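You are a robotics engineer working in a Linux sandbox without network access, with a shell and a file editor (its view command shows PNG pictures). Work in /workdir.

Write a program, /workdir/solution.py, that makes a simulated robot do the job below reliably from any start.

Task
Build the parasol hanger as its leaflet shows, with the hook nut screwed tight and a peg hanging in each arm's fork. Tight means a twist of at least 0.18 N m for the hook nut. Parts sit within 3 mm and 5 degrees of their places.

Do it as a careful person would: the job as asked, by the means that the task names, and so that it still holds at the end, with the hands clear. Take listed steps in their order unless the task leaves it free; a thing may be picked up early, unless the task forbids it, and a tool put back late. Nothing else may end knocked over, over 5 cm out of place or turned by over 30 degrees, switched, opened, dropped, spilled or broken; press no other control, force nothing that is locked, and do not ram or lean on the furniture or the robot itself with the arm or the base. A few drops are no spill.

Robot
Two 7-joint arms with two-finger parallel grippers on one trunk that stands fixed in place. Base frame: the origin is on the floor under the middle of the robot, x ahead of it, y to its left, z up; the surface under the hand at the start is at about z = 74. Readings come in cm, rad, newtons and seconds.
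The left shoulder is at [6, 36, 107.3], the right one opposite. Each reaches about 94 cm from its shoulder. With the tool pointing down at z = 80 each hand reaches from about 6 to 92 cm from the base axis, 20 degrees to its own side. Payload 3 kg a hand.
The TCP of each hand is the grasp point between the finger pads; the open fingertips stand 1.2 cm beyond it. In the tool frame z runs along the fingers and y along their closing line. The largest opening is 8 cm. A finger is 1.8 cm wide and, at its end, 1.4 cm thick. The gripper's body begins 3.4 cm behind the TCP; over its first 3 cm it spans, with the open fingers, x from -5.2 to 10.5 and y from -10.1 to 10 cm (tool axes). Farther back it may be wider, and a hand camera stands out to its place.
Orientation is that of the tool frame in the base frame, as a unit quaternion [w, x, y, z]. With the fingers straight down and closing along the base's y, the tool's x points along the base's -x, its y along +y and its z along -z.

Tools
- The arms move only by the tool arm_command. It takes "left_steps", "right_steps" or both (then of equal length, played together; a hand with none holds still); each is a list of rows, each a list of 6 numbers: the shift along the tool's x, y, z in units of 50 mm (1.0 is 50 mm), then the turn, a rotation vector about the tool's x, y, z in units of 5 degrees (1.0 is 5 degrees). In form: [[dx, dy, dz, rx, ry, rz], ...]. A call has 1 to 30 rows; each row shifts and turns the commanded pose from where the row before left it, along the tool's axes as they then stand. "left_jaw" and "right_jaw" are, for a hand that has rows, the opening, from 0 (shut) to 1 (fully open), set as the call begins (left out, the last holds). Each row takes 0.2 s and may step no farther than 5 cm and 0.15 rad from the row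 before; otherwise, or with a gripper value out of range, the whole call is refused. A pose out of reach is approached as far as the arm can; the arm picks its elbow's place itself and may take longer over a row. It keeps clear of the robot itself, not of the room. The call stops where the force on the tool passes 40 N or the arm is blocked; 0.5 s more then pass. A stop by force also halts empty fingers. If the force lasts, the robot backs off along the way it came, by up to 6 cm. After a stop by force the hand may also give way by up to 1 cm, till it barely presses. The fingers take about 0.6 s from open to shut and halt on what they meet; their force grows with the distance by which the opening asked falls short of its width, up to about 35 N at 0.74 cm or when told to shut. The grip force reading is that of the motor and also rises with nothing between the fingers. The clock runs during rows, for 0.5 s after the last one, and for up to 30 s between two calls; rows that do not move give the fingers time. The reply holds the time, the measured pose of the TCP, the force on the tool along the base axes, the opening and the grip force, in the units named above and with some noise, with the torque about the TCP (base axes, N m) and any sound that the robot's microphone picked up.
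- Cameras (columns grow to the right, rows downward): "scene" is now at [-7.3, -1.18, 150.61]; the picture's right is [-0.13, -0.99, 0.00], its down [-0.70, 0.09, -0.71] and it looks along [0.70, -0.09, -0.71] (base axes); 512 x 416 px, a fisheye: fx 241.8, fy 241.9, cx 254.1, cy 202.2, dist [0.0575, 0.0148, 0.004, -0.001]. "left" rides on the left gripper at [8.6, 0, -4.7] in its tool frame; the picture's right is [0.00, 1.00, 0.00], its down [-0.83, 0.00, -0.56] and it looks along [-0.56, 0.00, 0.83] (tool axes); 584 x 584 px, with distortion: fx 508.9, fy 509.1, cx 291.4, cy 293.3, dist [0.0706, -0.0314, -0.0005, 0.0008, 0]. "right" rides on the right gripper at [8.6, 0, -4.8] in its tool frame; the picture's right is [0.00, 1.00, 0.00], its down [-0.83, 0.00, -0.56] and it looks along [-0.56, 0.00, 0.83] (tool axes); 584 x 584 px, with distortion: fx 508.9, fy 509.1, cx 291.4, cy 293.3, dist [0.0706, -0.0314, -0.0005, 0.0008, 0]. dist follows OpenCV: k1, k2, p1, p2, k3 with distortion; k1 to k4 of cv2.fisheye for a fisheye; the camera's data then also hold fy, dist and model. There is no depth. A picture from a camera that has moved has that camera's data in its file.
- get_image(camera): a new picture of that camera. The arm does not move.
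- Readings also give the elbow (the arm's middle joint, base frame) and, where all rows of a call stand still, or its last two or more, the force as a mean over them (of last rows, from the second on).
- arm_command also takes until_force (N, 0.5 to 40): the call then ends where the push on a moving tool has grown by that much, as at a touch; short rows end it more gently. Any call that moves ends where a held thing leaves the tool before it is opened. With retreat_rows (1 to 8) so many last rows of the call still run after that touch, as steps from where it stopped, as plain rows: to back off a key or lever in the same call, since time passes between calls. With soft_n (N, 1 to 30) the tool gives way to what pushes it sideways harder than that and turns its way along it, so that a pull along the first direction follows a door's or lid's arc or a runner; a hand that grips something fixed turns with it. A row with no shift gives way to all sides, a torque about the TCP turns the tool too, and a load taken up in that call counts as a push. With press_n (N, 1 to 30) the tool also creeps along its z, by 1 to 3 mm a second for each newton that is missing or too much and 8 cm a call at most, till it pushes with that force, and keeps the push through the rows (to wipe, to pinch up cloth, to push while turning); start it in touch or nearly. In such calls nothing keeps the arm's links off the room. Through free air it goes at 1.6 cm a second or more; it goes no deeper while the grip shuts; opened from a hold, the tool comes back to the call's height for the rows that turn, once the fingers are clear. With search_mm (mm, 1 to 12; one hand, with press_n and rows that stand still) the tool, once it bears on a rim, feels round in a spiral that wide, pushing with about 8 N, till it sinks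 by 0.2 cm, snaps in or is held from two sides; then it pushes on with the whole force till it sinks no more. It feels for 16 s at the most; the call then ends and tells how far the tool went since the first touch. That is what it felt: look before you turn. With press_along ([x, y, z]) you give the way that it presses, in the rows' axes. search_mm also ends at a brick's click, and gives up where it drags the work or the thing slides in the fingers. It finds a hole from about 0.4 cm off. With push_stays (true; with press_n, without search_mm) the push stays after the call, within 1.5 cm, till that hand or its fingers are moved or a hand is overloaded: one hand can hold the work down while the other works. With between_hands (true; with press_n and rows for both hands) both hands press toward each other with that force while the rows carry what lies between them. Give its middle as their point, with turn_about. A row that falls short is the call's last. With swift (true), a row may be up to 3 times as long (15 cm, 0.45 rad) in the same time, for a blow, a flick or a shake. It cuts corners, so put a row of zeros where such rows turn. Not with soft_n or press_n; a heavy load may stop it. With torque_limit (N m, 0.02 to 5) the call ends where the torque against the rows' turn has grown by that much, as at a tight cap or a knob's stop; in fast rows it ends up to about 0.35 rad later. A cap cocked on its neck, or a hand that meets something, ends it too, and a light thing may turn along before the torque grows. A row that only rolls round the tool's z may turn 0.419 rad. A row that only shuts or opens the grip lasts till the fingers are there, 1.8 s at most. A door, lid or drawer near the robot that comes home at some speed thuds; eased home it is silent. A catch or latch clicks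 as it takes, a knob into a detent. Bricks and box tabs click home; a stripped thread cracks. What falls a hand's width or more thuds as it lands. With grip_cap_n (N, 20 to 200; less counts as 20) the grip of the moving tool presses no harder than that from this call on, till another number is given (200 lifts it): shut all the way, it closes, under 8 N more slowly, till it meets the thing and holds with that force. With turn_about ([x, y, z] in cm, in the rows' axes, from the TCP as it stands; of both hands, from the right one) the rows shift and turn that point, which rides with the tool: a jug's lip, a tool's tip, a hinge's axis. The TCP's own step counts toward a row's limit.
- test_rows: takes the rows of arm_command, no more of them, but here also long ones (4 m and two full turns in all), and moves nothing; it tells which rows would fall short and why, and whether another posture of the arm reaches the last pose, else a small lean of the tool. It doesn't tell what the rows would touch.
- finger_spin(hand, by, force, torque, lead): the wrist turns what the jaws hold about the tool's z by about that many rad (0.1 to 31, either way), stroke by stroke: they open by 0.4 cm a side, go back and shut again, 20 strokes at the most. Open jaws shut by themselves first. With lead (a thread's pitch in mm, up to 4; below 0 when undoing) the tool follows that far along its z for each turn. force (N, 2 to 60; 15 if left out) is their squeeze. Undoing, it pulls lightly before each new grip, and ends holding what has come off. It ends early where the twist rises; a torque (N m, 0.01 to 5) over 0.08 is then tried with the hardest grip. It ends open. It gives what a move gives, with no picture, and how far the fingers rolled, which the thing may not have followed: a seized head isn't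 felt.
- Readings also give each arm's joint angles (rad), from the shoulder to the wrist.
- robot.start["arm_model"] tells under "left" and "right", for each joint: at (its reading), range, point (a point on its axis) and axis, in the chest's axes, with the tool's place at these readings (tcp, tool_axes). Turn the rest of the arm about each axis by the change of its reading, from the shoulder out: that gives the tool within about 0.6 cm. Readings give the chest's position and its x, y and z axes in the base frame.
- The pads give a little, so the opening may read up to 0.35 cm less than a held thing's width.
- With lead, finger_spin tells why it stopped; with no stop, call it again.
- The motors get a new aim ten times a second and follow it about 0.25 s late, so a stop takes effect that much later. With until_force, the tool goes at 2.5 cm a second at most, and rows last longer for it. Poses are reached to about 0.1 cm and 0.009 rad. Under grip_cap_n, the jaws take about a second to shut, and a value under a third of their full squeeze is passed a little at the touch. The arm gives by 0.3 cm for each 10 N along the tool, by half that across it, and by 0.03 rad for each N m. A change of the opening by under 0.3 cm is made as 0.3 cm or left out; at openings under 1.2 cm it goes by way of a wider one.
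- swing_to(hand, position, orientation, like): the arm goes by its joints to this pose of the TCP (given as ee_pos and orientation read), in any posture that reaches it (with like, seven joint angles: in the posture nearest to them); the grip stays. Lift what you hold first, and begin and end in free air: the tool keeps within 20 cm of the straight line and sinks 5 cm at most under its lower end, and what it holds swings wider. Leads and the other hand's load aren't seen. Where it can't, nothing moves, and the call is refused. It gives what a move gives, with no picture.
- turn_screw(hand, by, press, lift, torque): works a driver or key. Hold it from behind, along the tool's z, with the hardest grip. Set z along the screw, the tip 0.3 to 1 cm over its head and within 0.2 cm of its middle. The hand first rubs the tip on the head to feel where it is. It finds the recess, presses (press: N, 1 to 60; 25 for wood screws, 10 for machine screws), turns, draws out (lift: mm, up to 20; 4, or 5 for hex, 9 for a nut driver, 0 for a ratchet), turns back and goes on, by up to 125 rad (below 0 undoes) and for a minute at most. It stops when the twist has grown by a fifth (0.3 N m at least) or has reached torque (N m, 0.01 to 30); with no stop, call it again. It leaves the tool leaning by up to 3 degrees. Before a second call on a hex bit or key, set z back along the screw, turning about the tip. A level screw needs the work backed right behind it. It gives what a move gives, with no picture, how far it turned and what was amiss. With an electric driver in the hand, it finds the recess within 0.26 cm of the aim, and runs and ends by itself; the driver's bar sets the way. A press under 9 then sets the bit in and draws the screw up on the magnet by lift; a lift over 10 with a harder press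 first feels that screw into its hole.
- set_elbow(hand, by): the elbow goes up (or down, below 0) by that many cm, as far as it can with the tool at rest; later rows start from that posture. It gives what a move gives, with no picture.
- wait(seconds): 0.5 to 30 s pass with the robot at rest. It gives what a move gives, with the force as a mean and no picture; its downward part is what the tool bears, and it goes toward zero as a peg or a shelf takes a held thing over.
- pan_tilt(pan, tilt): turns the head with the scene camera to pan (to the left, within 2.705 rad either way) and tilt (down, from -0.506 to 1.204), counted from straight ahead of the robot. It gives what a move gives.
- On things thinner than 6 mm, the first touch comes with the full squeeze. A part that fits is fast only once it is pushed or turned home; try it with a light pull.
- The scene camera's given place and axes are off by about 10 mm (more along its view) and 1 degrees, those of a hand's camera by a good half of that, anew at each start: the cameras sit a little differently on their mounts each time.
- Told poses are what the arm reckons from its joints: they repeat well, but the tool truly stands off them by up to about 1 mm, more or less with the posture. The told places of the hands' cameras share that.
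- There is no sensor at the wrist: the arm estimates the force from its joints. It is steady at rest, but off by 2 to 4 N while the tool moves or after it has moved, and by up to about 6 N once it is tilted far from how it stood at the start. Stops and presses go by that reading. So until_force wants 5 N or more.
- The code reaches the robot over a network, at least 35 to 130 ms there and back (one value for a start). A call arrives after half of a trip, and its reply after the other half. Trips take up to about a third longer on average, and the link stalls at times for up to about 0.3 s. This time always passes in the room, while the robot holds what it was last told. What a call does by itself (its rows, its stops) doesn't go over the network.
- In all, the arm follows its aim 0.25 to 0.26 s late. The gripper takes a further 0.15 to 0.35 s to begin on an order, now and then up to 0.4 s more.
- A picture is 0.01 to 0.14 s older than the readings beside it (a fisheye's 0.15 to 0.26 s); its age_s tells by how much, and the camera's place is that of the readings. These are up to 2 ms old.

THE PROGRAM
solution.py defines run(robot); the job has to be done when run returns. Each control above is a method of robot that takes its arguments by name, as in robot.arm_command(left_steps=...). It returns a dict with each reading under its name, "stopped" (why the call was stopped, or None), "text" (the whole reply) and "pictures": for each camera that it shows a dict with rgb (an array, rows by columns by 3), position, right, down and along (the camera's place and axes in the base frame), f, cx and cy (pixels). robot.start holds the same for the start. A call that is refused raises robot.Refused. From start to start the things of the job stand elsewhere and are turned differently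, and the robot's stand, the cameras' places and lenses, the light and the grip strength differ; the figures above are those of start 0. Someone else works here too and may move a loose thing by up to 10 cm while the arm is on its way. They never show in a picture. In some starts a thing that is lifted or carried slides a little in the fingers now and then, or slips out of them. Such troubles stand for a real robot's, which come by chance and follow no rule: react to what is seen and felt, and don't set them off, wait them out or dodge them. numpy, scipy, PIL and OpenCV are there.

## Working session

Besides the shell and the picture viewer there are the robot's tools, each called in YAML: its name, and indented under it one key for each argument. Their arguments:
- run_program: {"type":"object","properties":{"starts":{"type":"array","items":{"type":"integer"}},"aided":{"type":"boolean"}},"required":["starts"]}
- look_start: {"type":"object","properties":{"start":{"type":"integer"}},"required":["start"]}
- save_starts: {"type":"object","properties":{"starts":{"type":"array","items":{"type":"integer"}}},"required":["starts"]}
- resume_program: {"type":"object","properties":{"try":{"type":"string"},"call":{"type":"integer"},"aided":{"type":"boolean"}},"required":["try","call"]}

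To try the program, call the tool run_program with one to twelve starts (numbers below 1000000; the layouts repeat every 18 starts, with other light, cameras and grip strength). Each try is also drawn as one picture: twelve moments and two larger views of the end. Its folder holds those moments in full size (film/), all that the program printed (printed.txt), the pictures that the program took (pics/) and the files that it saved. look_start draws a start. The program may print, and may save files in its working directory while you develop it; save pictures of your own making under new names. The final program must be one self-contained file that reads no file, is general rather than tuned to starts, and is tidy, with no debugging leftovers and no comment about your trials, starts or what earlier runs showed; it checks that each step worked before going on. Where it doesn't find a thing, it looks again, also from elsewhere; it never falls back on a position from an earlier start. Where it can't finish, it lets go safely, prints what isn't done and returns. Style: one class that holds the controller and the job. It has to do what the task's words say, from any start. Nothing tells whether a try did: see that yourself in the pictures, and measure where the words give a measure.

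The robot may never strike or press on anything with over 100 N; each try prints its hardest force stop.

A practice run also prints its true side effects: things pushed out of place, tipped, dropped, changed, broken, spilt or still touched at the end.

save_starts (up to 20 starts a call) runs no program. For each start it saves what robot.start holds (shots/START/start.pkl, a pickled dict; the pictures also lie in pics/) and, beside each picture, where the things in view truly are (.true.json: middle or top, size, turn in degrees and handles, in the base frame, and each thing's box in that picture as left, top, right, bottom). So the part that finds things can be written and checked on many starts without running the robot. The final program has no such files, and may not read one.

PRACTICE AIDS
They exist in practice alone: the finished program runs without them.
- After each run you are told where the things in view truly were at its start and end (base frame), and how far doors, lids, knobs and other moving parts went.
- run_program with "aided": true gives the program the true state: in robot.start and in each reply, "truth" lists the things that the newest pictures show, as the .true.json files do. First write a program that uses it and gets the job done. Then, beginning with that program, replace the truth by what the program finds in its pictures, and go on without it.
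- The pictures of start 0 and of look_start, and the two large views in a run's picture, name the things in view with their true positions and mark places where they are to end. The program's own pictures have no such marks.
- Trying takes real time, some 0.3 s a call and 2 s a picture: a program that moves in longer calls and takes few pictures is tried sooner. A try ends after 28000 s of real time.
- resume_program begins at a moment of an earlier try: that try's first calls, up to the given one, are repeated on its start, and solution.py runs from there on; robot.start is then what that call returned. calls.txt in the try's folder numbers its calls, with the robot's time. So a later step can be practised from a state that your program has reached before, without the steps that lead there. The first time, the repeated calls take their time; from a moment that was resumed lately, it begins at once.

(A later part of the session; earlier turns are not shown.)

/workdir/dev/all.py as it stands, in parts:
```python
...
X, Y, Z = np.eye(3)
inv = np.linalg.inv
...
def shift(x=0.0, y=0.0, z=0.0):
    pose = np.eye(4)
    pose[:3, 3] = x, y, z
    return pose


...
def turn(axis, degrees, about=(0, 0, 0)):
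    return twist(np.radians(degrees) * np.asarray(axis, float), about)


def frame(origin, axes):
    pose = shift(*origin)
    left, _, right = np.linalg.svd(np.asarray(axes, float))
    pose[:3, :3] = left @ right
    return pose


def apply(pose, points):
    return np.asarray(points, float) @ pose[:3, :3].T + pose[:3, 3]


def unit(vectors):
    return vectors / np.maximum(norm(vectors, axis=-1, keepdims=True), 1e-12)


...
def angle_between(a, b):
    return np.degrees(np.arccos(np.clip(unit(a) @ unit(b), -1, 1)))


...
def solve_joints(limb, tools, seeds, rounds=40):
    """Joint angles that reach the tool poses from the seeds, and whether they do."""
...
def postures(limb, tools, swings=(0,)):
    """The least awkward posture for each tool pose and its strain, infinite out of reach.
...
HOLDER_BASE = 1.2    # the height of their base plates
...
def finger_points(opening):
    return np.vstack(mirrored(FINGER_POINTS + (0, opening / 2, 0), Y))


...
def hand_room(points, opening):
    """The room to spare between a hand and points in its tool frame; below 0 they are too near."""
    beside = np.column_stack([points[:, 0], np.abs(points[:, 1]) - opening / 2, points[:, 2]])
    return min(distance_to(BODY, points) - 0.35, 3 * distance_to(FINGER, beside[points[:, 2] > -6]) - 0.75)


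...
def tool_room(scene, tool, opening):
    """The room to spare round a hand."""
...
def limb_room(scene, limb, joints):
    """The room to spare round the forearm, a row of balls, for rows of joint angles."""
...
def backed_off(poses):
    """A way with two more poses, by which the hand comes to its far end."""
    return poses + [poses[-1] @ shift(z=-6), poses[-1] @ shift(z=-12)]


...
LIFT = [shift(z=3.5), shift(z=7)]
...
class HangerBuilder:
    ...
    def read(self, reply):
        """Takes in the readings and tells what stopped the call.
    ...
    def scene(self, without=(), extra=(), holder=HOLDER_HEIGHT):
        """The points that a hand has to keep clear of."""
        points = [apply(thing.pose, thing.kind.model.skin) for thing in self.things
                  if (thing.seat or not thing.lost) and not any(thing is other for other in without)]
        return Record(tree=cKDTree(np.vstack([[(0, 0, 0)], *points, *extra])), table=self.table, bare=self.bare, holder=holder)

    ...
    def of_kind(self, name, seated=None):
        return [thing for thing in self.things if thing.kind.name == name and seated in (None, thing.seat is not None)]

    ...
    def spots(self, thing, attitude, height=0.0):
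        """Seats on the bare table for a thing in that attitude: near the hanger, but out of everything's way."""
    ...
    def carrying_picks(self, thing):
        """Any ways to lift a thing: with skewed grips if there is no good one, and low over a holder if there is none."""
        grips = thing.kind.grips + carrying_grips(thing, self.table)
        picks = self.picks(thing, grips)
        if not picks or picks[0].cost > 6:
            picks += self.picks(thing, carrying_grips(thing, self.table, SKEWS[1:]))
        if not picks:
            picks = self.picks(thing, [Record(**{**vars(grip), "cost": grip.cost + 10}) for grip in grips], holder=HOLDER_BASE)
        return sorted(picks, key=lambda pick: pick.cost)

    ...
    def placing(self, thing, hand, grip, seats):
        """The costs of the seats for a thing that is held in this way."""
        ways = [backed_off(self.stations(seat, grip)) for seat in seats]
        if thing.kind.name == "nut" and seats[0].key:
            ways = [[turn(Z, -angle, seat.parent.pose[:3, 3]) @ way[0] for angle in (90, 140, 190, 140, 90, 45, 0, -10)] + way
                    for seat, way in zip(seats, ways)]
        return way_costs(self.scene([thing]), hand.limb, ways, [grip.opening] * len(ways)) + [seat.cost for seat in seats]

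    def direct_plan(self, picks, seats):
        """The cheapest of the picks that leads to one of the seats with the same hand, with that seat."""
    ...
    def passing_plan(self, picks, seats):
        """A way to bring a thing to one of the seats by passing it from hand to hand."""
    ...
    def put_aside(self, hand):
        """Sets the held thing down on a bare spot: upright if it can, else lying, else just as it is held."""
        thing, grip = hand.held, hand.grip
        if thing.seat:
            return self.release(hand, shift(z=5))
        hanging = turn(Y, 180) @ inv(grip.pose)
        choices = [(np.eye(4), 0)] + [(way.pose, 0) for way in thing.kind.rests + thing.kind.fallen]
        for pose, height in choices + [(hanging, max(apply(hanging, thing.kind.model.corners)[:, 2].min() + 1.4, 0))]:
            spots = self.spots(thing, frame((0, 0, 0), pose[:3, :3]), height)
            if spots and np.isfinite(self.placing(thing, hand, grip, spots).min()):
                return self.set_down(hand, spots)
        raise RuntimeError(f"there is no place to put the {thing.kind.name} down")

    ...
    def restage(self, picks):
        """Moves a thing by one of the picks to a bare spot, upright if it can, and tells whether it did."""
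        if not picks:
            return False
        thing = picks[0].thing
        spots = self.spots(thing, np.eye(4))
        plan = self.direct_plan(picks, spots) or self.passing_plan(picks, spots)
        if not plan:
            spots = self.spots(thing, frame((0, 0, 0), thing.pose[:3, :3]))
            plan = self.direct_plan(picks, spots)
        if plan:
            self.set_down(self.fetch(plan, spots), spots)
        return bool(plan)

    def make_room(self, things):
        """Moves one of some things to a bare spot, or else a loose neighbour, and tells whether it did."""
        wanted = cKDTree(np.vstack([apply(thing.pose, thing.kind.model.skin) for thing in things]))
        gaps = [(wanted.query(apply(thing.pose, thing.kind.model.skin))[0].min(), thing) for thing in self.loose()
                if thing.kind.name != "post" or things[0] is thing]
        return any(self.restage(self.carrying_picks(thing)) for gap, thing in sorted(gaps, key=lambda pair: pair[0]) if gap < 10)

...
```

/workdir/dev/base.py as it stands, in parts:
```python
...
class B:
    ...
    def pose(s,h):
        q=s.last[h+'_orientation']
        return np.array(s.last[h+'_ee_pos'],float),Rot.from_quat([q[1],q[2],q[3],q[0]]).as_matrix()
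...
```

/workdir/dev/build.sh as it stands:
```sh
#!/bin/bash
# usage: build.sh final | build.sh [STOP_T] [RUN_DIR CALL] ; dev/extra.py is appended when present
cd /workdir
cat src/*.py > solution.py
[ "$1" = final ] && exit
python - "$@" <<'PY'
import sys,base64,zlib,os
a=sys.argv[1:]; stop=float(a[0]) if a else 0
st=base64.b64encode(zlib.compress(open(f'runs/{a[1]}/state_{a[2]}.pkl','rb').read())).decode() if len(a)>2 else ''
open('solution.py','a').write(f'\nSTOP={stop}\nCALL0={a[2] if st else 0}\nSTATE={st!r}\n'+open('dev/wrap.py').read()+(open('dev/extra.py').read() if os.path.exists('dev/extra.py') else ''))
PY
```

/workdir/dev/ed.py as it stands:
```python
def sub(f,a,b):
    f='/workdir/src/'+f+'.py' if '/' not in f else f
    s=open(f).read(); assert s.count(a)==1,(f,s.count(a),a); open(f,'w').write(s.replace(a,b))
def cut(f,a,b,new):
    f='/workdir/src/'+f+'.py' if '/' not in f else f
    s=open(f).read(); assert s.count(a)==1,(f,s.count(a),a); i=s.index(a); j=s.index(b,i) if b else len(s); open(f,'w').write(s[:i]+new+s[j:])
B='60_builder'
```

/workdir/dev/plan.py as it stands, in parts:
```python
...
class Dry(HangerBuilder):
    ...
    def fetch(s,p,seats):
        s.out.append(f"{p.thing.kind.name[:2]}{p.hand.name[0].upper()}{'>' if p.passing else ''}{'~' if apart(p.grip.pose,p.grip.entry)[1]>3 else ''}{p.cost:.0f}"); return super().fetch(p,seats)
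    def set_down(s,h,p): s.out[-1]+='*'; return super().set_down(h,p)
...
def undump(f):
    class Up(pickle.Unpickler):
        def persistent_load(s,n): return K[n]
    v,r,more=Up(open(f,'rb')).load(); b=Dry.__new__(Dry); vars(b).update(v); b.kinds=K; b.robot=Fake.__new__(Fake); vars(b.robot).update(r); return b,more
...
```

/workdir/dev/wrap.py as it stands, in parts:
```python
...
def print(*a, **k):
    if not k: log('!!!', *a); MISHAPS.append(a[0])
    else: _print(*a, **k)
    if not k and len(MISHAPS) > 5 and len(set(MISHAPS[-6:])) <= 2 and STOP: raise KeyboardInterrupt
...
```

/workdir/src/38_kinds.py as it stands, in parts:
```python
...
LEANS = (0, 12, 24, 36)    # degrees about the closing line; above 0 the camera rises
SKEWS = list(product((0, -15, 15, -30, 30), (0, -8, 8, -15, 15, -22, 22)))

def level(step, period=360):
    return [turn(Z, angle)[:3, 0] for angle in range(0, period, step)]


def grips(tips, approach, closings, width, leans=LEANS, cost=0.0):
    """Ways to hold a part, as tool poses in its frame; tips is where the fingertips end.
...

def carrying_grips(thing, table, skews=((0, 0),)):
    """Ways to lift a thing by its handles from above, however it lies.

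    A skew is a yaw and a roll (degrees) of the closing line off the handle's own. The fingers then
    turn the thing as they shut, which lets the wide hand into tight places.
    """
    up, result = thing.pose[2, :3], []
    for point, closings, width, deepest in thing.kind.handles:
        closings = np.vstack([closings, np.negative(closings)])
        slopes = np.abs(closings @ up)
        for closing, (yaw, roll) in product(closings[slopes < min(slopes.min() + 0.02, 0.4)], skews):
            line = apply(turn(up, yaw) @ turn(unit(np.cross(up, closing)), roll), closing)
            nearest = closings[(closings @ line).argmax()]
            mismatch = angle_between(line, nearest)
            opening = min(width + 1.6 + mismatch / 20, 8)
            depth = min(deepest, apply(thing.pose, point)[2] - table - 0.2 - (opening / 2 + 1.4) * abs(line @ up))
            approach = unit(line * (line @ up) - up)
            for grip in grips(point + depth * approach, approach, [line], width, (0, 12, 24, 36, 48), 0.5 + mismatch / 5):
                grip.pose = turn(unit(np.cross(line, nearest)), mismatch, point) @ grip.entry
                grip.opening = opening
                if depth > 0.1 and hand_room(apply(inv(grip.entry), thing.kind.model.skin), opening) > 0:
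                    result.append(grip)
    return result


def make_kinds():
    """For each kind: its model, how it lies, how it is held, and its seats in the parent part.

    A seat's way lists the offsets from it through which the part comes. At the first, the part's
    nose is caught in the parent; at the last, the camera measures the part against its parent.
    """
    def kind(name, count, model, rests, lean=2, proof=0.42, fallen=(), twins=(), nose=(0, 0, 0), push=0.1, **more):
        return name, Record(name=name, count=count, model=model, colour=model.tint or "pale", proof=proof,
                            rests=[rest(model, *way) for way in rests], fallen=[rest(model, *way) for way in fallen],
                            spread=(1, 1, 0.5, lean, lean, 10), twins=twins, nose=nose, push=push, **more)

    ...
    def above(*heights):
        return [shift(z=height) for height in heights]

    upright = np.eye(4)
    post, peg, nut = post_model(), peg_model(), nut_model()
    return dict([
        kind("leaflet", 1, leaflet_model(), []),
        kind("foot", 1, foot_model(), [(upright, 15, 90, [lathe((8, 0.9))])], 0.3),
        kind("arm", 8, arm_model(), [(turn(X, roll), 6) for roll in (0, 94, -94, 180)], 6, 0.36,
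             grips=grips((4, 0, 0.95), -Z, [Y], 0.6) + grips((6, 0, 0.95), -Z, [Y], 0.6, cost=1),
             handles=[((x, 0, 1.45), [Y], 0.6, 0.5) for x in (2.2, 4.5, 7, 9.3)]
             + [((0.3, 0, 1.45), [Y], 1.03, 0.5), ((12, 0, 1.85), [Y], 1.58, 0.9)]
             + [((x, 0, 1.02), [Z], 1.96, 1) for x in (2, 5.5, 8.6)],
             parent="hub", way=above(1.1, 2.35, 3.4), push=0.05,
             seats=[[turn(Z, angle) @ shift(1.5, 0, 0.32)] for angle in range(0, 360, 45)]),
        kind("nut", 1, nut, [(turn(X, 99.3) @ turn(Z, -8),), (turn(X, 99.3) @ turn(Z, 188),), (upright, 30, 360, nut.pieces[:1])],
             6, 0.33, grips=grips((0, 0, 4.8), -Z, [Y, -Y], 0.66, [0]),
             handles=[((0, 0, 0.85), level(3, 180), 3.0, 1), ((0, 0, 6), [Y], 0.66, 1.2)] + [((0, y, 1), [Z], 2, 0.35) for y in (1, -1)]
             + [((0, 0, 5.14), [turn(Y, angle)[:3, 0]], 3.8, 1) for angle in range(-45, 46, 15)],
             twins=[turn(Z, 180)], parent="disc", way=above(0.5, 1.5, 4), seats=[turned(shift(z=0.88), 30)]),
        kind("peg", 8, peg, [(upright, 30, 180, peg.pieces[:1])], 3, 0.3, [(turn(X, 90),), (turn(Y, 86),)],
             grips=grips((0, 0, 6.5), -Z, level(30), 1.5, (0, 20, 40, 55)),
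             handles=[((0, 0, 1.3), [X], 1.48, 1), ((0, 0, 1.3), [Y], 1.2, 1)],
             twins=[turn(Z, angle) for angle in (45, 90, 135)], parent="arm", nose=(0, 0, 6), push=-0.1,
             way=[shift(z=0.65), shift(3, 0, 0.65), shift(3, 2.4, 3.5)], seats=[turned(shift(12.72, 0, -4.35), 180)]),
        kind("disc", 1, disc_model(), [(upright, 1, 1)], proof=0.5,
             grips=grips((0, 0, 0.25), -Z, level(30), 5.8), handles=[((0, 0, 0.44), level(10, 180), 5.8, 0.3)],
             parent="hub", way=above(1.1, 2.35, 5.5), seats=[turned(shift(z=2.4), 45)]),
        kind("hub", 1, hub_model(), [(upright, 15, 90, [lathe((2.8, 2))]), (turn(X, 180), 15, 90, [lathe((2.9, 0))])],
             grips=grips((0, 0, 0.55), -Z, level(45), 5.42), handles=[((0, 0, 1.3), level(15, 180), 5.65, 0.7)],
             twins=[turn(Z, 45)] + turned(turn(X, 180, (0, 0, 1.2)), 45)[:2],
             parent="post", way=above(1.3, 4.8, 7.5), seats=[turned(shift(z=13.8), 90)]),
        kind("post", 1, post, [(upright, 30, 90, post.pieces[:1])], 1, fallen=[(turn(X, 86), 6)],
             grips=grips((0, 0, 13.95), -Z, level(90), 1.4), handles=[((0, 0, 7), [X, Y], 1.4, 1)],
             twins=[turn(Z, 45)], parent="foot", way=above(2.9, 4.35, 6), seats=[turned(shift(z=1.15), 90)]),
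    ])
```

```bash
cd /workdir; export OMP_NUM_THREADS=1 OPENBLAS_NUM_THREADS=1; cat > /tmp/t.py <<'E'
import sys; sys.argv=sys.argv[:1]; exec(open('dev/plan.py').read())
b,name=undump(f'/tmp/fail16.pkl'); th=b.of_kind('nut')[0]; h=b.hands[0]; up=th.pose[2,:3]; sc=b.scene([th],holder=1.2)
for ang,lean,op in product((-45,-55,-65),(36,48,58),(4.8,5.4)):
    line=-turn(Y,ang)[:3,0]; point=np.array((0,0,5.14)); depth=apply(th.pose,point)[2]-74-.2-(op/2+1.4)*abs(line@up); ap=unit(line*(line@up)-up)
    for s in (1,-1):
        g=grips(point+depth*ap,ap,[s*line],3.8,[lean])[0]; T=th.pose@g.pose
        if T[0,2]>0:
            q,c=postures(h.limb,[T]); print(ang,lean,op,'depth %.2f'%depth,T[:3,2],'cost %.1f'%c[0],'self %.2f'%hand_room(apply(inv(g.pose),th.kind.model.skin),op),'scene %.2f'%tool_room(sc,T,op),'limb %.1f'%limb_room(sc,h.limb,q)[0])
E
python /tmp/t.py
```

```text
0.9481806755065918
-45 36 4.8 depth 0.75 [ 0.441 -0.388 -0.809] cost inf self -0.75 scene 1.42 limb 9.7
-45 36 5.4 depth 0.75 [ 0.441 -0.388 -0.809] cost inf self -0.75 scene 1.42 limb 9.7
-45 48 4.8 depth 0.75 [ 0.56  -0.488 -0.669] cost inf self -0.75 scene 0.61 limb 9.7
-45 48 5.4 depth 0.75 [ 0.56  -0.488 -0.669] cost inf self -0.75 scene 0.62 limb 9.7
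-45 58 4.8 depth 0.75 [ 0.641 -0.555 -0.53 ] cost inf self -0.75 scene -0.79 limb 3.6
-45 58 5.4 depth 0.75 [ 0.641 -0.555 -0.53 ] cost inf self -0.75 scene -0.79 limb 3.6
-55 36 4.8 depth 0.61 [ 0.485 -0.334 -0.808] cost inf self -0.75 scene 0.29 limb 5.6
-55 36 5.4 depth 0.59 [ 0.485 -0.334 -0.808] cost inf self -0.75 scene 0.29 limb 5.6
-55 48 4.8 depth 0.61 [ 0.622 -0.408 -0.668] cost 2.8 self -0.75 scene 0.78 limb -1.7
-55 48 5.4 depth 0.59 [ 0.622 -0.408 -0.668] cost 2.7 self -0.75 scene 0.81 limb -1.6
-55 58 4.8 depth 0.61 [ 0.716 -0.456 -0.529] cost 1.7 self -0.75 scene -0.71 limb -3.3
-55 58 5.4 depth 0.59 [ 0.716 -0.456 -0.529] cost 1.7 self -0.75 scene -0.70 limb -3.2
-65 36 4.8 depth 0.47 [ 0.525 -0.273 -0.806] cost inf self -0.75 scene -0.35 limb 1.2
-65 36 5.4 depth 0.44 [ 0.525 -0.273 -0.806] cost inf self -0.75 scene -0.35 limb 1.3
-65 48 4.8 depth 0.47 [ 0.674 -0.318 -0.667] cost 2.8 self -0.75 scene -0.12 limb -1.6
-65 48 5.4 depth 0.44 [ 0.674 -0.318 -0.667] cost 2.8 self -0.75 scene -0.12 limb -1.6
-65 58 4.8 depth 0.47 [ 0.776 -0.345 -0.528] cost 1.6 self -0.75 scene -0.63 limb -3.3
-65 58 5.4 depth 0.44 [ 0.776 -0.345 -0.528] cost 1.6 self -0.75 scene -0.60 limb -3.3
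```

```bash
cd /workdir; export OMP_NUM_THREADS=1 OPENBLAS_NUM_THREADS=1; python - <<'E'
exec(open('dev/ed.py').read())
sub('38_kinds','''SKEWS = list(product((0, -15, 15, -30, 30), (0, -8, 8, -15, 15, -22, 22)))''','''SKEWS = list(product((0, -15, 15, -30, 30), (0, -8, 8, -15, 15, -22, 22), (0,)))
ASIDES = list(product((0, -15, 15), (0,), (-1, 1)))''')
cut('38_kinds','def carrying_grips','def make_kinds','''def handle(point, closings, width, depth, gap=0.8):
    """A place to lift a part by: the fingertips go that deep past the point, with that gap on either side."""
    return Record(point=point, closings=np.vstack([closings, np.negative(closings)]), width=width, depth=depth, gap=gap)


def carrying_grips(thing, table, skews=SKEWS[:1]):
    """Ways to lift a thing by its handles from above, however it lies.

    A skew is a yaw and a roll (degrees) of the closing line off the handle's own, and a side to
    which the wide open hand stands off. The fingers then turn or slide the thing as they shut,
    which lets the wide hand into tight places.
    """
    up, result = thing.pose[2, :3], []
    for place in thing.kind.handles:
        slopes = np.abs(place.closings @ up)
        for closing, (yaw, roll, side) in product(place.closings[slopes < min(slopes.min() + 0.02, 0.4)], skews):
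            line = apply(turn(up, yaw) @ turn(unit(np.cross(up, closing)), roll), closing)
            nearest = place.closings[(place.closings @ line).argmax()]
            mismatch = angle_between(line, nearest)
            least = min(place.width + 2 * place.gap + mismatch / 20, 8)
            opening = 8 if side else least
            depth = min(place.depth, apply(thing.pose, place.point)[2] - table - 0.2 - (least / 2 + 1.4) * abs(line @ up))
            approach = unit(line * (line @ up) - up)
            for grip in grips(place.point + depth * approach, approach, [line], place.width, (0, 12, 24, 36, 48), 0.5 + mismatch / 5):
                grip.pose = turn(unit(np.cross(line, nearest)), mismatch, place.point) @ grip.entry
                grip.entry, grip.opening = grip.entry @ shift(y=side * (opening - least) / 2), opening
                if depth > 0.1 and hand_room(apply(inv(grip.entry), thing.kind.model.skin), opening) > 0:
                    result.append(grip)
    return result


''')
f='38_kinds'
cut(f,'             handles=[((x, 0, 1.45)','             parent="hub", way=above(1.1, 2.35, 3.4)','''             handles=[handle((x, 0, 1.45), [Y], 0.6, 0.5) for x in (2.2, 4.5, 7, 9.3)]
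             + [handle((0.3, 0, 1.45), [Y], 1.03, 0.5), handle((12, 0, 1.85), [Y], 1.58, 0.9)]
             + [handle((x, 0, 1.02), [Z], 1.96, 1) for x in (2, 5.5, 8.6)],
''')
cut(f,'             handles=[((0, 0, 0.85)','             twins=[turn(Z, 180)]','''             handles=[handle((0, 0, 0.85), level(3, 180), 3, 1), handle((0, 0, 6), [Y], 0.66, 1.2)]
             + [handle((0, 0, 5.14), [turn(Y, angle)[:3, 0]], 3.8, 1) for angle in range(-45, 46, 15)]
             + [handle((0, y, 1), [Z], 2, 0.35) for y in (1, -1)]
             + [handle((x, 0, 6.68), [Z], 0.75, 0.3, 0.45) for x in (-0.3, 0, 0.3)],
''')
sub(f,'handles=[((0, 0, 1.3), [X], 1.48, 1), ((0, 0, 1.3), [Y], 1.2, 1)]','handles=[handle((0, 0, 1.3), [X], 1.48, 1), handle((0, 0, 1.3), [Y], 1.2, 1)]')
sub(f,'handles=[((0, 0, 0.44)','handles=[handle((0, 0, 0.44)')
sub(f,'handles=[((0, 0, 1.3), level(15','handles=[handle((0, 0, 1.3), level(15')
sub(f,'handles=[((0, 0, 7)','handles=[handle((0, 0, 7)')
sub(B,'''            picks = self.picks(thing, [Record(**{**vars(grip), "cost": grip.cost + 10}) for grip in grips], holder=HOLDER_BASE)
''','''            grips += carrying_grips(thing, self.table, ASIDES)
            picks = self.picks(thing, [Record(**{**vars(grip), "cost": grip.cost + 10}) for grip in grips], holder=HOLDER_BASE)
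''')
sub(B,'with skewed grips if there is no good one, and low over a holder if there is none.','with skewed grips if there is no good one, and with bolder ones if there is none.')
E
cat > /tmp/t.py <<'E'
import sys; sys.argv=sys.argv[:1]; exec(open('dev/plan.py').read())
b,name=undump(f'/tmp/fail16.pkl'); th=b.of_kind('nut')[0]; h=b.hands[0]
G=[g for g in carrying_grips(th,74.,ASIDES) if g.width==.75]; print(len(G)); T=[th.pose@g.entry for g in G]; q,c=postures(h.limb,T); print(len(G),np.isfinite(c).sum())
sc=b.scene([th],holder=1.2)
for i in np.argsort(c)[:8]: print(round(c[i],2),T[i][:3,3],T[i][:3,2],G[i].width,round(tool_room(sc,T[i],G[i].opening),2),limb_room(sc,h.limb,q[i]))
print([(p.cost,p.grip.width) for p in b.carrying_picks(th)])
up=th.pose[2,:3]
for d,x,lean in product((.2,.3,.45),(-.3,0,.3),(36,48)):
    ap=unit(Z*(Z@up)-up)
    for s in (1,-1):
        g=grips(np.array((x,0,6.68))+d*ap,ap,[s*Z],.75,[lean])[0]
        if (th.pose@g.pose)[0,2]>0: print(d,x,lean,round(hand_room(apply(inv(g.pose),th.kind.model.skin),1.65),2),end=' | ')
E
python /tmp/t.py
```

```text
0.9663054943084717
33
33 6
0.5 [93.678 32.328 76.519] [ 0.749 -0.057 -0.661] 0.75 -0.75 [-0.886]
0.67 [93.678 32.333 76.547] [ 0.595 -0.09  -0.799] 0.75 -0.75 [2.961]
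0.68 [93.974 32.348 76.52 ] [ 0.749 -0.057 -0.661] 0.75 -0.75 [-0.91]
0.92 [94.27  32.368 76.52 ] [ 0.749 -0.057 -0.661] 0.75 -0.75 [-0.924]
0.99 [93.974 32.353 76.547] [ 0.595 -0.09  -0.799] 0.75 -0.75 [2.98]
1.48 [94.27  32.373 76.548] [ 0.595 -0.09  -0.799] 0.75 -0.75 [3.008]
inf [93.681 32.285 76.251] [ 0.011 -0.16  -0.987] 0.75 -0.75 [0.38]
inf [93.678 32.328 76.519] [-0.734 -0.157 -0.661] 0.75 -0.75 [2.51]
[]
0.2 -0.3 36 -0.72 | 0.2 -0.3 48 -0.54 | 0.2 0 36 -0.1 | 0.2 0 48 -0.13 | 0.2 0.3 36 -0.43 | 0.2 0.3 48 -0.39 | 0.3 -0.3 36 -0.75 | 0.3 -0.3 48 -0.72 | 0.3 0 36 -0.29 | 0.3 0 48 -0.28 | 0.3 0.3 36 -0.67 | 0.3 0.3 48 -0.52 | 0.45 -0.3 36 -0.75 | 0.45 -0.3 48 -0.75 | 0.45 0 36 -0.62 | 0.45 0 48 -0.41 | 0.45 0.3 36 -0.75 | 0.45 0.3 48 -0.75 | 
```

```bash
cd /workdir; export OMP_NUM_THREADS=1 OPENBLAS_NUM_THREADS=1; python - <<'E'
exec(open('dev/ed.py').read())
f='38_kinds'
cut(f,'def handle(','def carrying_grips','''def handle(point, closings, width, depth, gap=0.8, room=0.0):
    """A place to lift a part by: the fingertips go that deep past the point, with that gap on either side.

    room is the least that the hand must have to spare from the part itself.
    """
    return Record(point=point, closings=np.vstack([closings, np.negative(closings)]), width=width, depth=depth, gap=gap, room=room)


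''')
sub(f,'''                grip.entry, grip.opening = grip.entry @ shift(y=side * (opening - least) / 2), opening
                if depth > 0.1 and hand_room(apply(inv(grip.entry), thing.kind.model.skin), opening) > 0:
''','''                centred, grip.entry, grip.opening = grip.entry, grip.entry @ shift(y=side * (opening - least) / 2), opening
                if depth > 0.1 and all(hand_room(apply(inv(tool), thing.kind.model.skin), span) > place.room
                                       for tool, span in [(centred, least), (grip.entry, opening)][:1 + abs(side)]):
''')
sub(f,"[handle((x, 0, 6.68), [Z], 0.75, 0.3, 0.45) for x in (-0.3, 0, 0.3)],","[handle((0, 0, 6.68), [Z], 0.75, 0.35, 0.45, -0.45)],")
sub(f,'''0.5 + mismatch / 5):''','''0.5 + mismatch / 5 - 10 * place.room):''')
E
python /tmp/t.py | head -9; timeout 500 python dev/plan.py 16
```

```text
0.9559881687164307
19
19 4
0.68 [93.974 32.348 76.52 ] [ 0.749 -0.057 -0.661] 0.75 -0.75 [-0.91]
0.73 [93.554 38.602 75.503] [ 0.749 -0.057 -0.661] 0.75 -1.0 [-2.55]
0.95 [93.554 38.607 75.531] [ 0.595 -0.09  -0.799] 0.75 -1.0 [1.669]
0.99 [93.974 32.353 76.547] [ 0.595 -0.09  -0.799] 0.75 -0.75 [2.98]
inf [93.556 38.585 75.394] [-0.197 -0.17  -0.966] 0.75 -1.0 [-3.397]
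inf [93.974 32.347 76.51 ] [-0.396 -0.173 -0.902] 0.75 -0.75 [-5.298]
0.8127031326293945
16  diL1* arL2* arL3* arR3* peR4* arL6* poL0 huL3 arR0 arL0 arL0 arL0 arL0 arR0 arL0 arL2 diR3 ['lose938'] FAIL the nut cannot be taken where it seems to lie[array([94., 29., 76.])] 137s short 0
```

```bash
cd /workdir; export OMP_NUM_THREADS=1 OPENBLAS_NUM_THREADS=1; python - <<'E'
exec(open('dev/ed.py').read())
f='38_kinds'
sub(f,"ASIDES = list(product((0, -15, 15), (0,), (-1, 1)))","ASIDES = list(product((0, -15, 15), (0, -8, 8), (-1, 1)))")
cut(f,'''                centred, grip.entry''','''                    result.append(grip)
    return result


def make''','''                sweep = [(grip.entry @ shift(y=side * (span - least) / 2), span) for span in np.linspace(least, opening, 1 + 4 * abs(side))]
                grip.entry, grip.opening = sweep[-1]
                if depth > 0.1 and all(hand_room(apply(inv(tool), thing.kind.model.skin), span) > place.room for tool, span in sweep):
''')
E
python /tmp/t.py | head -11; timeout 500 python dev/plan.py 16
```

```text
1.029203176498413
12
12 2
0.73 [93.554 38.602 75.503] [ 0.749 -0.057 -0.661] 0.75 -1.0 [-2.55]
0.95 [93.554 38.607 75.531] [ 0.595 -0.09  -0.799] 0.75 -1.0 [1.669]
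inf [93.556 38.585 75.394] [-0.197 -0.17  -0.966] 0.75 -1.0 [-3.397]
inf [93.554 38.601 75.494] [-0.396 -0.173 -0.902] 0.75 -1.0 [-5.173]
inf [94.352 38.18  75.511] [-0.234 -0.113 -0.966] 0.75 -1.0 [-3.851]
inf [94.355 38.196 75.612] [-0.427 -0.065 -0.902] 0.75 -1.0 [-4.559]
inf [93.554 38.607 75.531] [-0.578 -0.169 -0.799] 0.75 -1.0 [-4.421]
inf [93.554 38.602 75.503] [-0.734 -0.157 -0.661] 0.75 -1.0 [-5.96]
0.8930559158325195
16  diL1* arL2* arL3* arR3* peR4* arL6* poL0 huL3 arR0 arL0 arL0 arL0 arL0 arR0 arL0 arL2 diR3 ['lose938'] FAIL the nut cannot be taken where it seems to lie[array([94., 29., 76.])] 164s short 0
```

```bash
cd /workdir; export OMP_NUM_THREADS=1 OPENBLAS_NUM_THREADS=1; cat > /tmp/t2.py <<'E'
import sys; sys.argv=sys.argv[:1]; exec(open('dev/plan.py').read())
b,name=undump(f'/tmp/fail16.pkl'); th=b.of_kind('nut')[0]; h=b.hands[0]; sc=b.scene([th],holder=1.2)
k=Record(**vars(th.kind)); t=Record(kind=k,pose=th.pose)
for d,gap,x in product((.25,.35),(.25,.45),(0,)):
    k.handles=[handle((x,0,6.68),[Z],.75,d,gap,-9)]
    for roll in (-8,8):
      for g in carrying_grips(t,74.,[(0,roll,1),(0,roll,-1)]):
        T=th.pose@g.entry
        if .5<T[0,2]<.7 and T[1,3]>36: print(d,gap,x,roll,T[:3,3],T[:3,1],'self',round(hand_room(apply(inv(g.entry),k.model.skin),8),2),'scene',round(tool_room(sc,T,8),2),apply(T,finger_points(8))[:,2].min().round(2))
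E
python /tmp/t2.py
```

```text
0.7934119701385498
0.25 0.25 0 8 [93.564 38.463 75.923] [ 0.067 -0.998  0.021] self -0.74 scene 1.23 74.31
0.25 0.45 0 8 [93.577 38.264 75.927] [ 0.067 -0.998  0.021] self -0.74 scene 1.04 74.31
0.35 0.25 0 8 [93.564 38.461 75.823] [ 0.067 -0.998  0.021] self -0.74 scene 1.22 74.21
0.35 0.45 0 8 [93.577 38.262 75.827] [ 0.067 -0.998  0.021] self -0.74 scene 1.02 74.21
```

```bash
cd /workdir; export OMP_NUM_THREADS=1 OPENBLAS_NUM_THREADS=1; python - <<'E'
exec(open('dev/ed.py').read())
f='38_kinds'
cut(f,'def handle(','def carrying_grips','''def handle(point, closings, width, depth, gap=0.8, short=0.0):
    """A place to lift a part by: the fingertips go that deep past the point, with that gap on either side.

    In a narrow place the part itself may stop them that much short.
    """
    return Record(point=point, closings=np.vstack([closings, np.negative(closings)]), width=width, depth=depth, gap=gap, short=short)


''')
sub(f,'''all(hand_room(apply(inv(tool), thing.kind.model.skin), span) > place.room for tool, span in sweep):''','''all(hand_room(apply(inv(tool), skin + place.short * approach), span) > 0 for tool, span in sweep):''')
sub(f,"    up, result = thing.pose[2, :3], []","    up, skin, result = thing.pose[2, :3], thing.kind.model.skin, []")
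sub(f,"0.5 + mismatch / 5 - 10 * place.room","0.5 + mismatch / 5 + 10 * place.short")
sub(f,"0.75, 0.35, 0.45, -0.45)","0.75, 0.3, 0.4, 0.5)")
E
python /tmp/t.py | head -11; timeout 500 python dev/plan.py 16
```

```text
0.9294657707214355
24
24 5
0.3 [92.797 38.144 75.633] [ 0.598  0.067 -0.799] 0.75 -1.0 [3.058]
0.39 [92.799 38.14  75.605] [ 0.738  0.139 -0.661] 0.75 -1.0 [-0.425]
0.73 [93.551 38.65  75.487] [ 0.749 -0.057 -0.661] 0.75 -1.0 [-2.567]
0.96 [93.551 38.655 75.515] [ 0.595 -0.09  -0.799] 0.75 -1.0 [1.651]
3.89 [94.365 38.245 75.605] [ 0.708 -0.249 -0.661] 0.75 -1.0 [-3.457]
inf [93.574 38.312 75.839] [-0.405 -0.046 -0.913] 0.75 1.43 [-4.45]
inf [93.552 38.633 75.378] [-0.197 -0.17  -0.966] 0.75 -1.0 [-3.41]
inf [93.551 38.649 75.478] [-0.396 -0.173 -0.902] 0.75 -1.0 [-5.172]
0.9391083717346191
16  diL1* arL2* arL3* arR3* peR4* arL6* poL0 huL3 arR0 arL0 arL0 arL0 arL0 arR0 arL0 arL2 diR3 ['lose938'] FAIL the nut cannot be taken where it seems to lie[array([94., 29., 76.])] 158s short 0
```

```bash
cd /workdir; export OMP_NUM_THREADS=1 OPENBLAS_NUM_THREADS=1; cat > /tmp/t2.py <<'E'
import sys; sys.argv=sys.argv[:1]; exec(open('dev/plan.py').read())
b,name=undump(f'/tmp/fail16.pkl'); th=b.of_kind('nut')[0]; h=b.hands[0]; sc=b.scene([th],holder=1.2)
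k=Record(**vars(th.kind)); t=Record(kind=k,pose=th.pose)
for d,gap,x in product((.3,),(.25,.4),(-.3,0,.3)):
    k.handles=[handle((x,0,6.68),[Z],.75,d,gap,3)]
    for yaw in (-15,0,15):
      for g in carrying_grips(t,74.,[(yaw,8,1),(yaw,8,-1),(yaw,-8,1),(yaw,-8,-1)]):
        T=th.pose@g.entry
        if .5<T[0,2]<.65 and T[1,3]>36 and abs(T[2,1])<.1: print(gap,x,yaw,T[:3,3],T[:3,1],'self',[round(hand_room(apply(inv(shift(z=s)@T)@th.pose,k.model.skin),8),2) for s in (0,.2,.4,.6,.8)],'scene',round(tool_room(sc,T,8),2))
E
python /tmp/t2.py
```

```text
0.8171448707580566
0.25 -0.3 -15 [94.059 38.163 75.834] [-0.194 -0.981  0.021] self [np.float64(-0.75), np.float64(-0.75), np.float64(-0.75), np.float64(-0.67), np.float64(-0.22)] scene 1.62
0.25 -0.3 0 [93.268 38.435 75.829] [ 0.067 -0.998  0.021] self [np.float64(-0.75), np.float64(-0.75), np.float64(-0.66), np.float64(-0.06), np.float64(0.05)] scene 1.24
0.25 -0.3 15 [92.521 38.06  75.834] [ 0.323 -0.946  0.021] self [np.float64(-0.75), np.float64(-0.75), np.float64(-0.33), np.float64(0.15), np.float64(0.64)] scene -0.35
0.25 0 -15 [94.354 38.19  75.878] [-0.194 -0.981  0.021] self [np.float64(-0.75), np.float64(-0.75), np.float64(-0.46), np.float64(-0.1), np.float64(0.27)] scene 1.65
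0.25 0 0 [93.564 38.462 75.873] [ 0.067 -0.998  0.021] self [np.float64(-0.75), np.float64(-0.37), np.float64(0.11), np.float64(0.31), np.float64(0.57)] scene 1.23
0.25 0 15 [92.817 38.087 75.878] [ 0.323 -0.946  0.021] self [np.float64(-0.75), np.float64(-0.75), np.float64(-0.74), np.float64(-0.25), np.float64(0.23)] scene -0.35
0.25 0.3 -15 [94.65  38.217 75.921] [-0.194 -0.981  0.021] self [np.float64(-0.75), np.float64(-0.75), np.float64(-0.38), np.float64(0.14), np.float64(0.3)] scene 1.71
0.25 0.3 0 [93.859 38.489 75.917] [ 0.067 -0.998  0.021] self [np.float64(-0.75), np.float64(-0.75), np.float64(-0.31), np.float64(0.18), np.float64(0.67)] scene 1.21
0.25 0.3 15 [93.112 38.114 75.921] [ 0.323 -0.946  0.021] self [np.float64(-0.75), np.float64(-0.75), np.float64(-0.75), np.float64(-0.66), np.float64(-0.17)] scene -0.35
0.4 -0.3 -15 [94.03  38.016 75.837] [-0.194 -0.981  0.021] self [np.float64(-0.75), np.float64(-0.75), np.float64(-0.75), np.float64(-0.67), np.float64(-0.67)] scene 1.47
0.4 -0.3 0 [93.278 38.286 75.832] [ 0.067 -0.998  0.021] self [np.float64(-0.75), np.float64(-0.75), np.float64(-0.66), np.float64(-0.45), np.float64(-0.33)] scene 1.09
0.4 -0.3 15 [92.57  37.918 75.837] [ 0.323 -0.946  0.021] self [np.float64(-0.75), np.float64(-0.75), np.float64(-0.33), np.float64(0.15), np.float64(0.2)] scene -0.35
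0.4 0 -15 [94.325 38.043 75.881] [-0.194 -0.981  0.021] self [np.float64(-0.75), np.float64(-0.75), np.float64(-0.55), np.float64(-0.26), np.float64(0.08)] scene 1.51
0.4 0 0 [93.574 38.313 75.876] [ 0.067 -0.998  0.021] self [np.float64(-0.75), np.float64(-0.4), np.float64(-0.25), np.float64(0.05), np.float64(0.37)] scene 1.08
0.4 0 15 [92.865 37.945 75.881] [ 0.323 -0.946  0.021] self [np.float64(-0.75), np.float64(-0.75), np.float64(-0.74), np.float64(-0.25), np.float64(0.23)] scene -0.35
0.4 0.3 -15 [94.621 38.07  75.925] [-0.194 -0.981  0.021] self [np.float64(-0.75), np.float64(-0.75), np.float64(-0.38), np.float64(-0.31), np.float64(-0.04)] scene 1.56
0.4 0.3 0 [93.869 38.339 75.92 ] [ 0.067 -0.998  0.021] self [np.float64(-0.75), np.float64(-0.75), np.float64(-0.31), np.float64(0.18), np.float64(0.67)] scene 1.06
0.4 0.3 15 [93.161 37.972 75.925] [ 0.323 -0.946  0.021] self [np.float64(-0.75), np.float64(-0.75), np.float64(-0.75), np.float64(-0.66), np.float64(-0.17)] scene -0.35
```

```bash
cd /workdir; export OMP_NUM_THREADS=1 OPENBLAS_NUM_THREADS=1; python - <<'E'
exec(open('dev/ed.py').read())
sub('38_kinds',"0.75, 0.3, 0.4, 0.5)","0.75, 0.3, 0.25, 0.5)")
E
python /tmp/t.py | head -11 | tail -9; timeout 500 python dev/plan.py 16; dev/build.sh 4500
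```

```text
26 6
0.29 [92.751 38.28  75.585] [ 0.598  0.067 -0.799] 0.75 -1.0 [3.008]
0.38 [92.752 38.276 75.557] [ 0.738  0.139 -0.661] 0.75 -1.0 [-0.49]
0.57 [93.564 38.462 75.845] [ 0.742  0.036 -0.669] 0.75 0.85 [-0.732]
0.75 [93.541 38.794 75.44 ] [ 0.749 -0.057 -0.661] 0.75 -1.0 [-2.618]
0.78 [93.564 38.462 75.873] [ 0.588  0.022 -0.809] 0.75 1.23 [3.54]
0.97 [93.541 38.799 75.467] [ 0.595 -0.09  -0.799] 0.75 -1.0 [1.6]
inf [93.543 38.777 75.33 ] [-0.197 -0.17  -0.966] 0.75 -1.0 [-3.45]
inf [93.542 38.793 75.43 ] [-0.396 -0.173 -0.902] 0.75 -1.0 [-5.168]
0.8302595615386963
16  diL1* arL2* arL3* arR3* peR4* arL6* poL0 huL3 arR0 arL0 arL0 arL0 arL0 arR0 arL0 arL2 diR3 ['lose938'] FAIL the nut cannot be taken where it seems to lie[array([94., 29., 76.])] 142s short 0
```

```bash
cd /workdir; export OMP_NUM_THREADS=1 OPENBLAS_NUM_THREADS=1; cat > /tmp/t2.py <<'E'
import sys; sys.argv=sys.argv[:1]; exec(open('dev/plan.py').read())
b,name=undump(f'/tmp/fail16.pkl'); th=b.of_kind('nut')[0]; h=b.hands[0]; sc=b.scene([th],holder=1.2)
for g in carrying_grips(th,74.,ASIDES):
    T=th.pose@g.entry
    if g.width==.75 and .5<T[0,2]<.65 and abs(T[2,1])<.1:
        W=np.array(backed_off([o@T for o in [np.eye(4),*LIFT]])); q,c=postures(h.limb,W[:1])
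        q,ok=solve_joints(h.limb,W,np.tile(q,(5,1)),20)
        print([round(tool_room(sc,w,8),2) for w in W],limb_room(sc,h.limb,q),ok)
        skin=th.kind.model.skin[::3]; print(sc.tree.query(apply(th.pose,skin))[0].min(), sc.tree.query(apply(T@inv(g.pose),skin))[0].min())
P=b.carrying_picks(th); print([(p.cost,p.grip.width) for p in P])
if P:
    sp=b.spots(th,frame((0,0,0),th.pose[:3,:3])); print(len(sp), b.placing(th,h,P[0].grip,sp).min())
E
python /tmp/t2.py
```

```text
0.9124195575714111
[np.float64(1.23), np.float64(1.37), np.float64(1.63), 3, 3] [ 3.54   7.04  10.54  15.393 20.246] [ True  True  True  True  True]
2.1514578695090867 5.3576420106788305
[(np.float64(21.61909484457794), 0.75)]
54 inf
```

```bash
cd /workdir; export OMP_NUM_THREADS=1 OPENBLAS_NUM_THREADS=1; python - <<'E'
exec(open('dev/ed.py').read())
cut(B,'''        thing = picks[0].thing
        spots = self.spots(thing, np.eye(4))''','    def make_room','''        thing, grip = picks[0].thing, picks[0].grip
        for attitude in (np.eye(4), thing.pose, thing.pose @ grip.entry @ inv(grip.pose)):
            spots = self.spots(thing, attitude)
            plan = self.direct_plan(picks, spots) or self.passing_plan(picks, spots)
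            if plan:
                self.set_down(self.fetch(plan, spots), spots)
                return True
        return False

''')
sub(B,"spots = self.spots(thing, frame((0, 0, 0), pose[:3, :3]), height)","spots = self.spots(thing, pose, height)")
E
timeout 500 python dev/plan.py 16; dev/build.sh 4500
```

```text
0.8773150444030762
16  diL1* arL2* arL3* arR3* peR4* arL6* poL0 nuL~27* huL3 arR0 arL0 arL0 arL0 arL0 arR0 arL0 arL2 diR3 nuL>1 peR0 peR1 peR0 peR5 peR6 peR6 peR6 peR6* peL1 164s short 0
```

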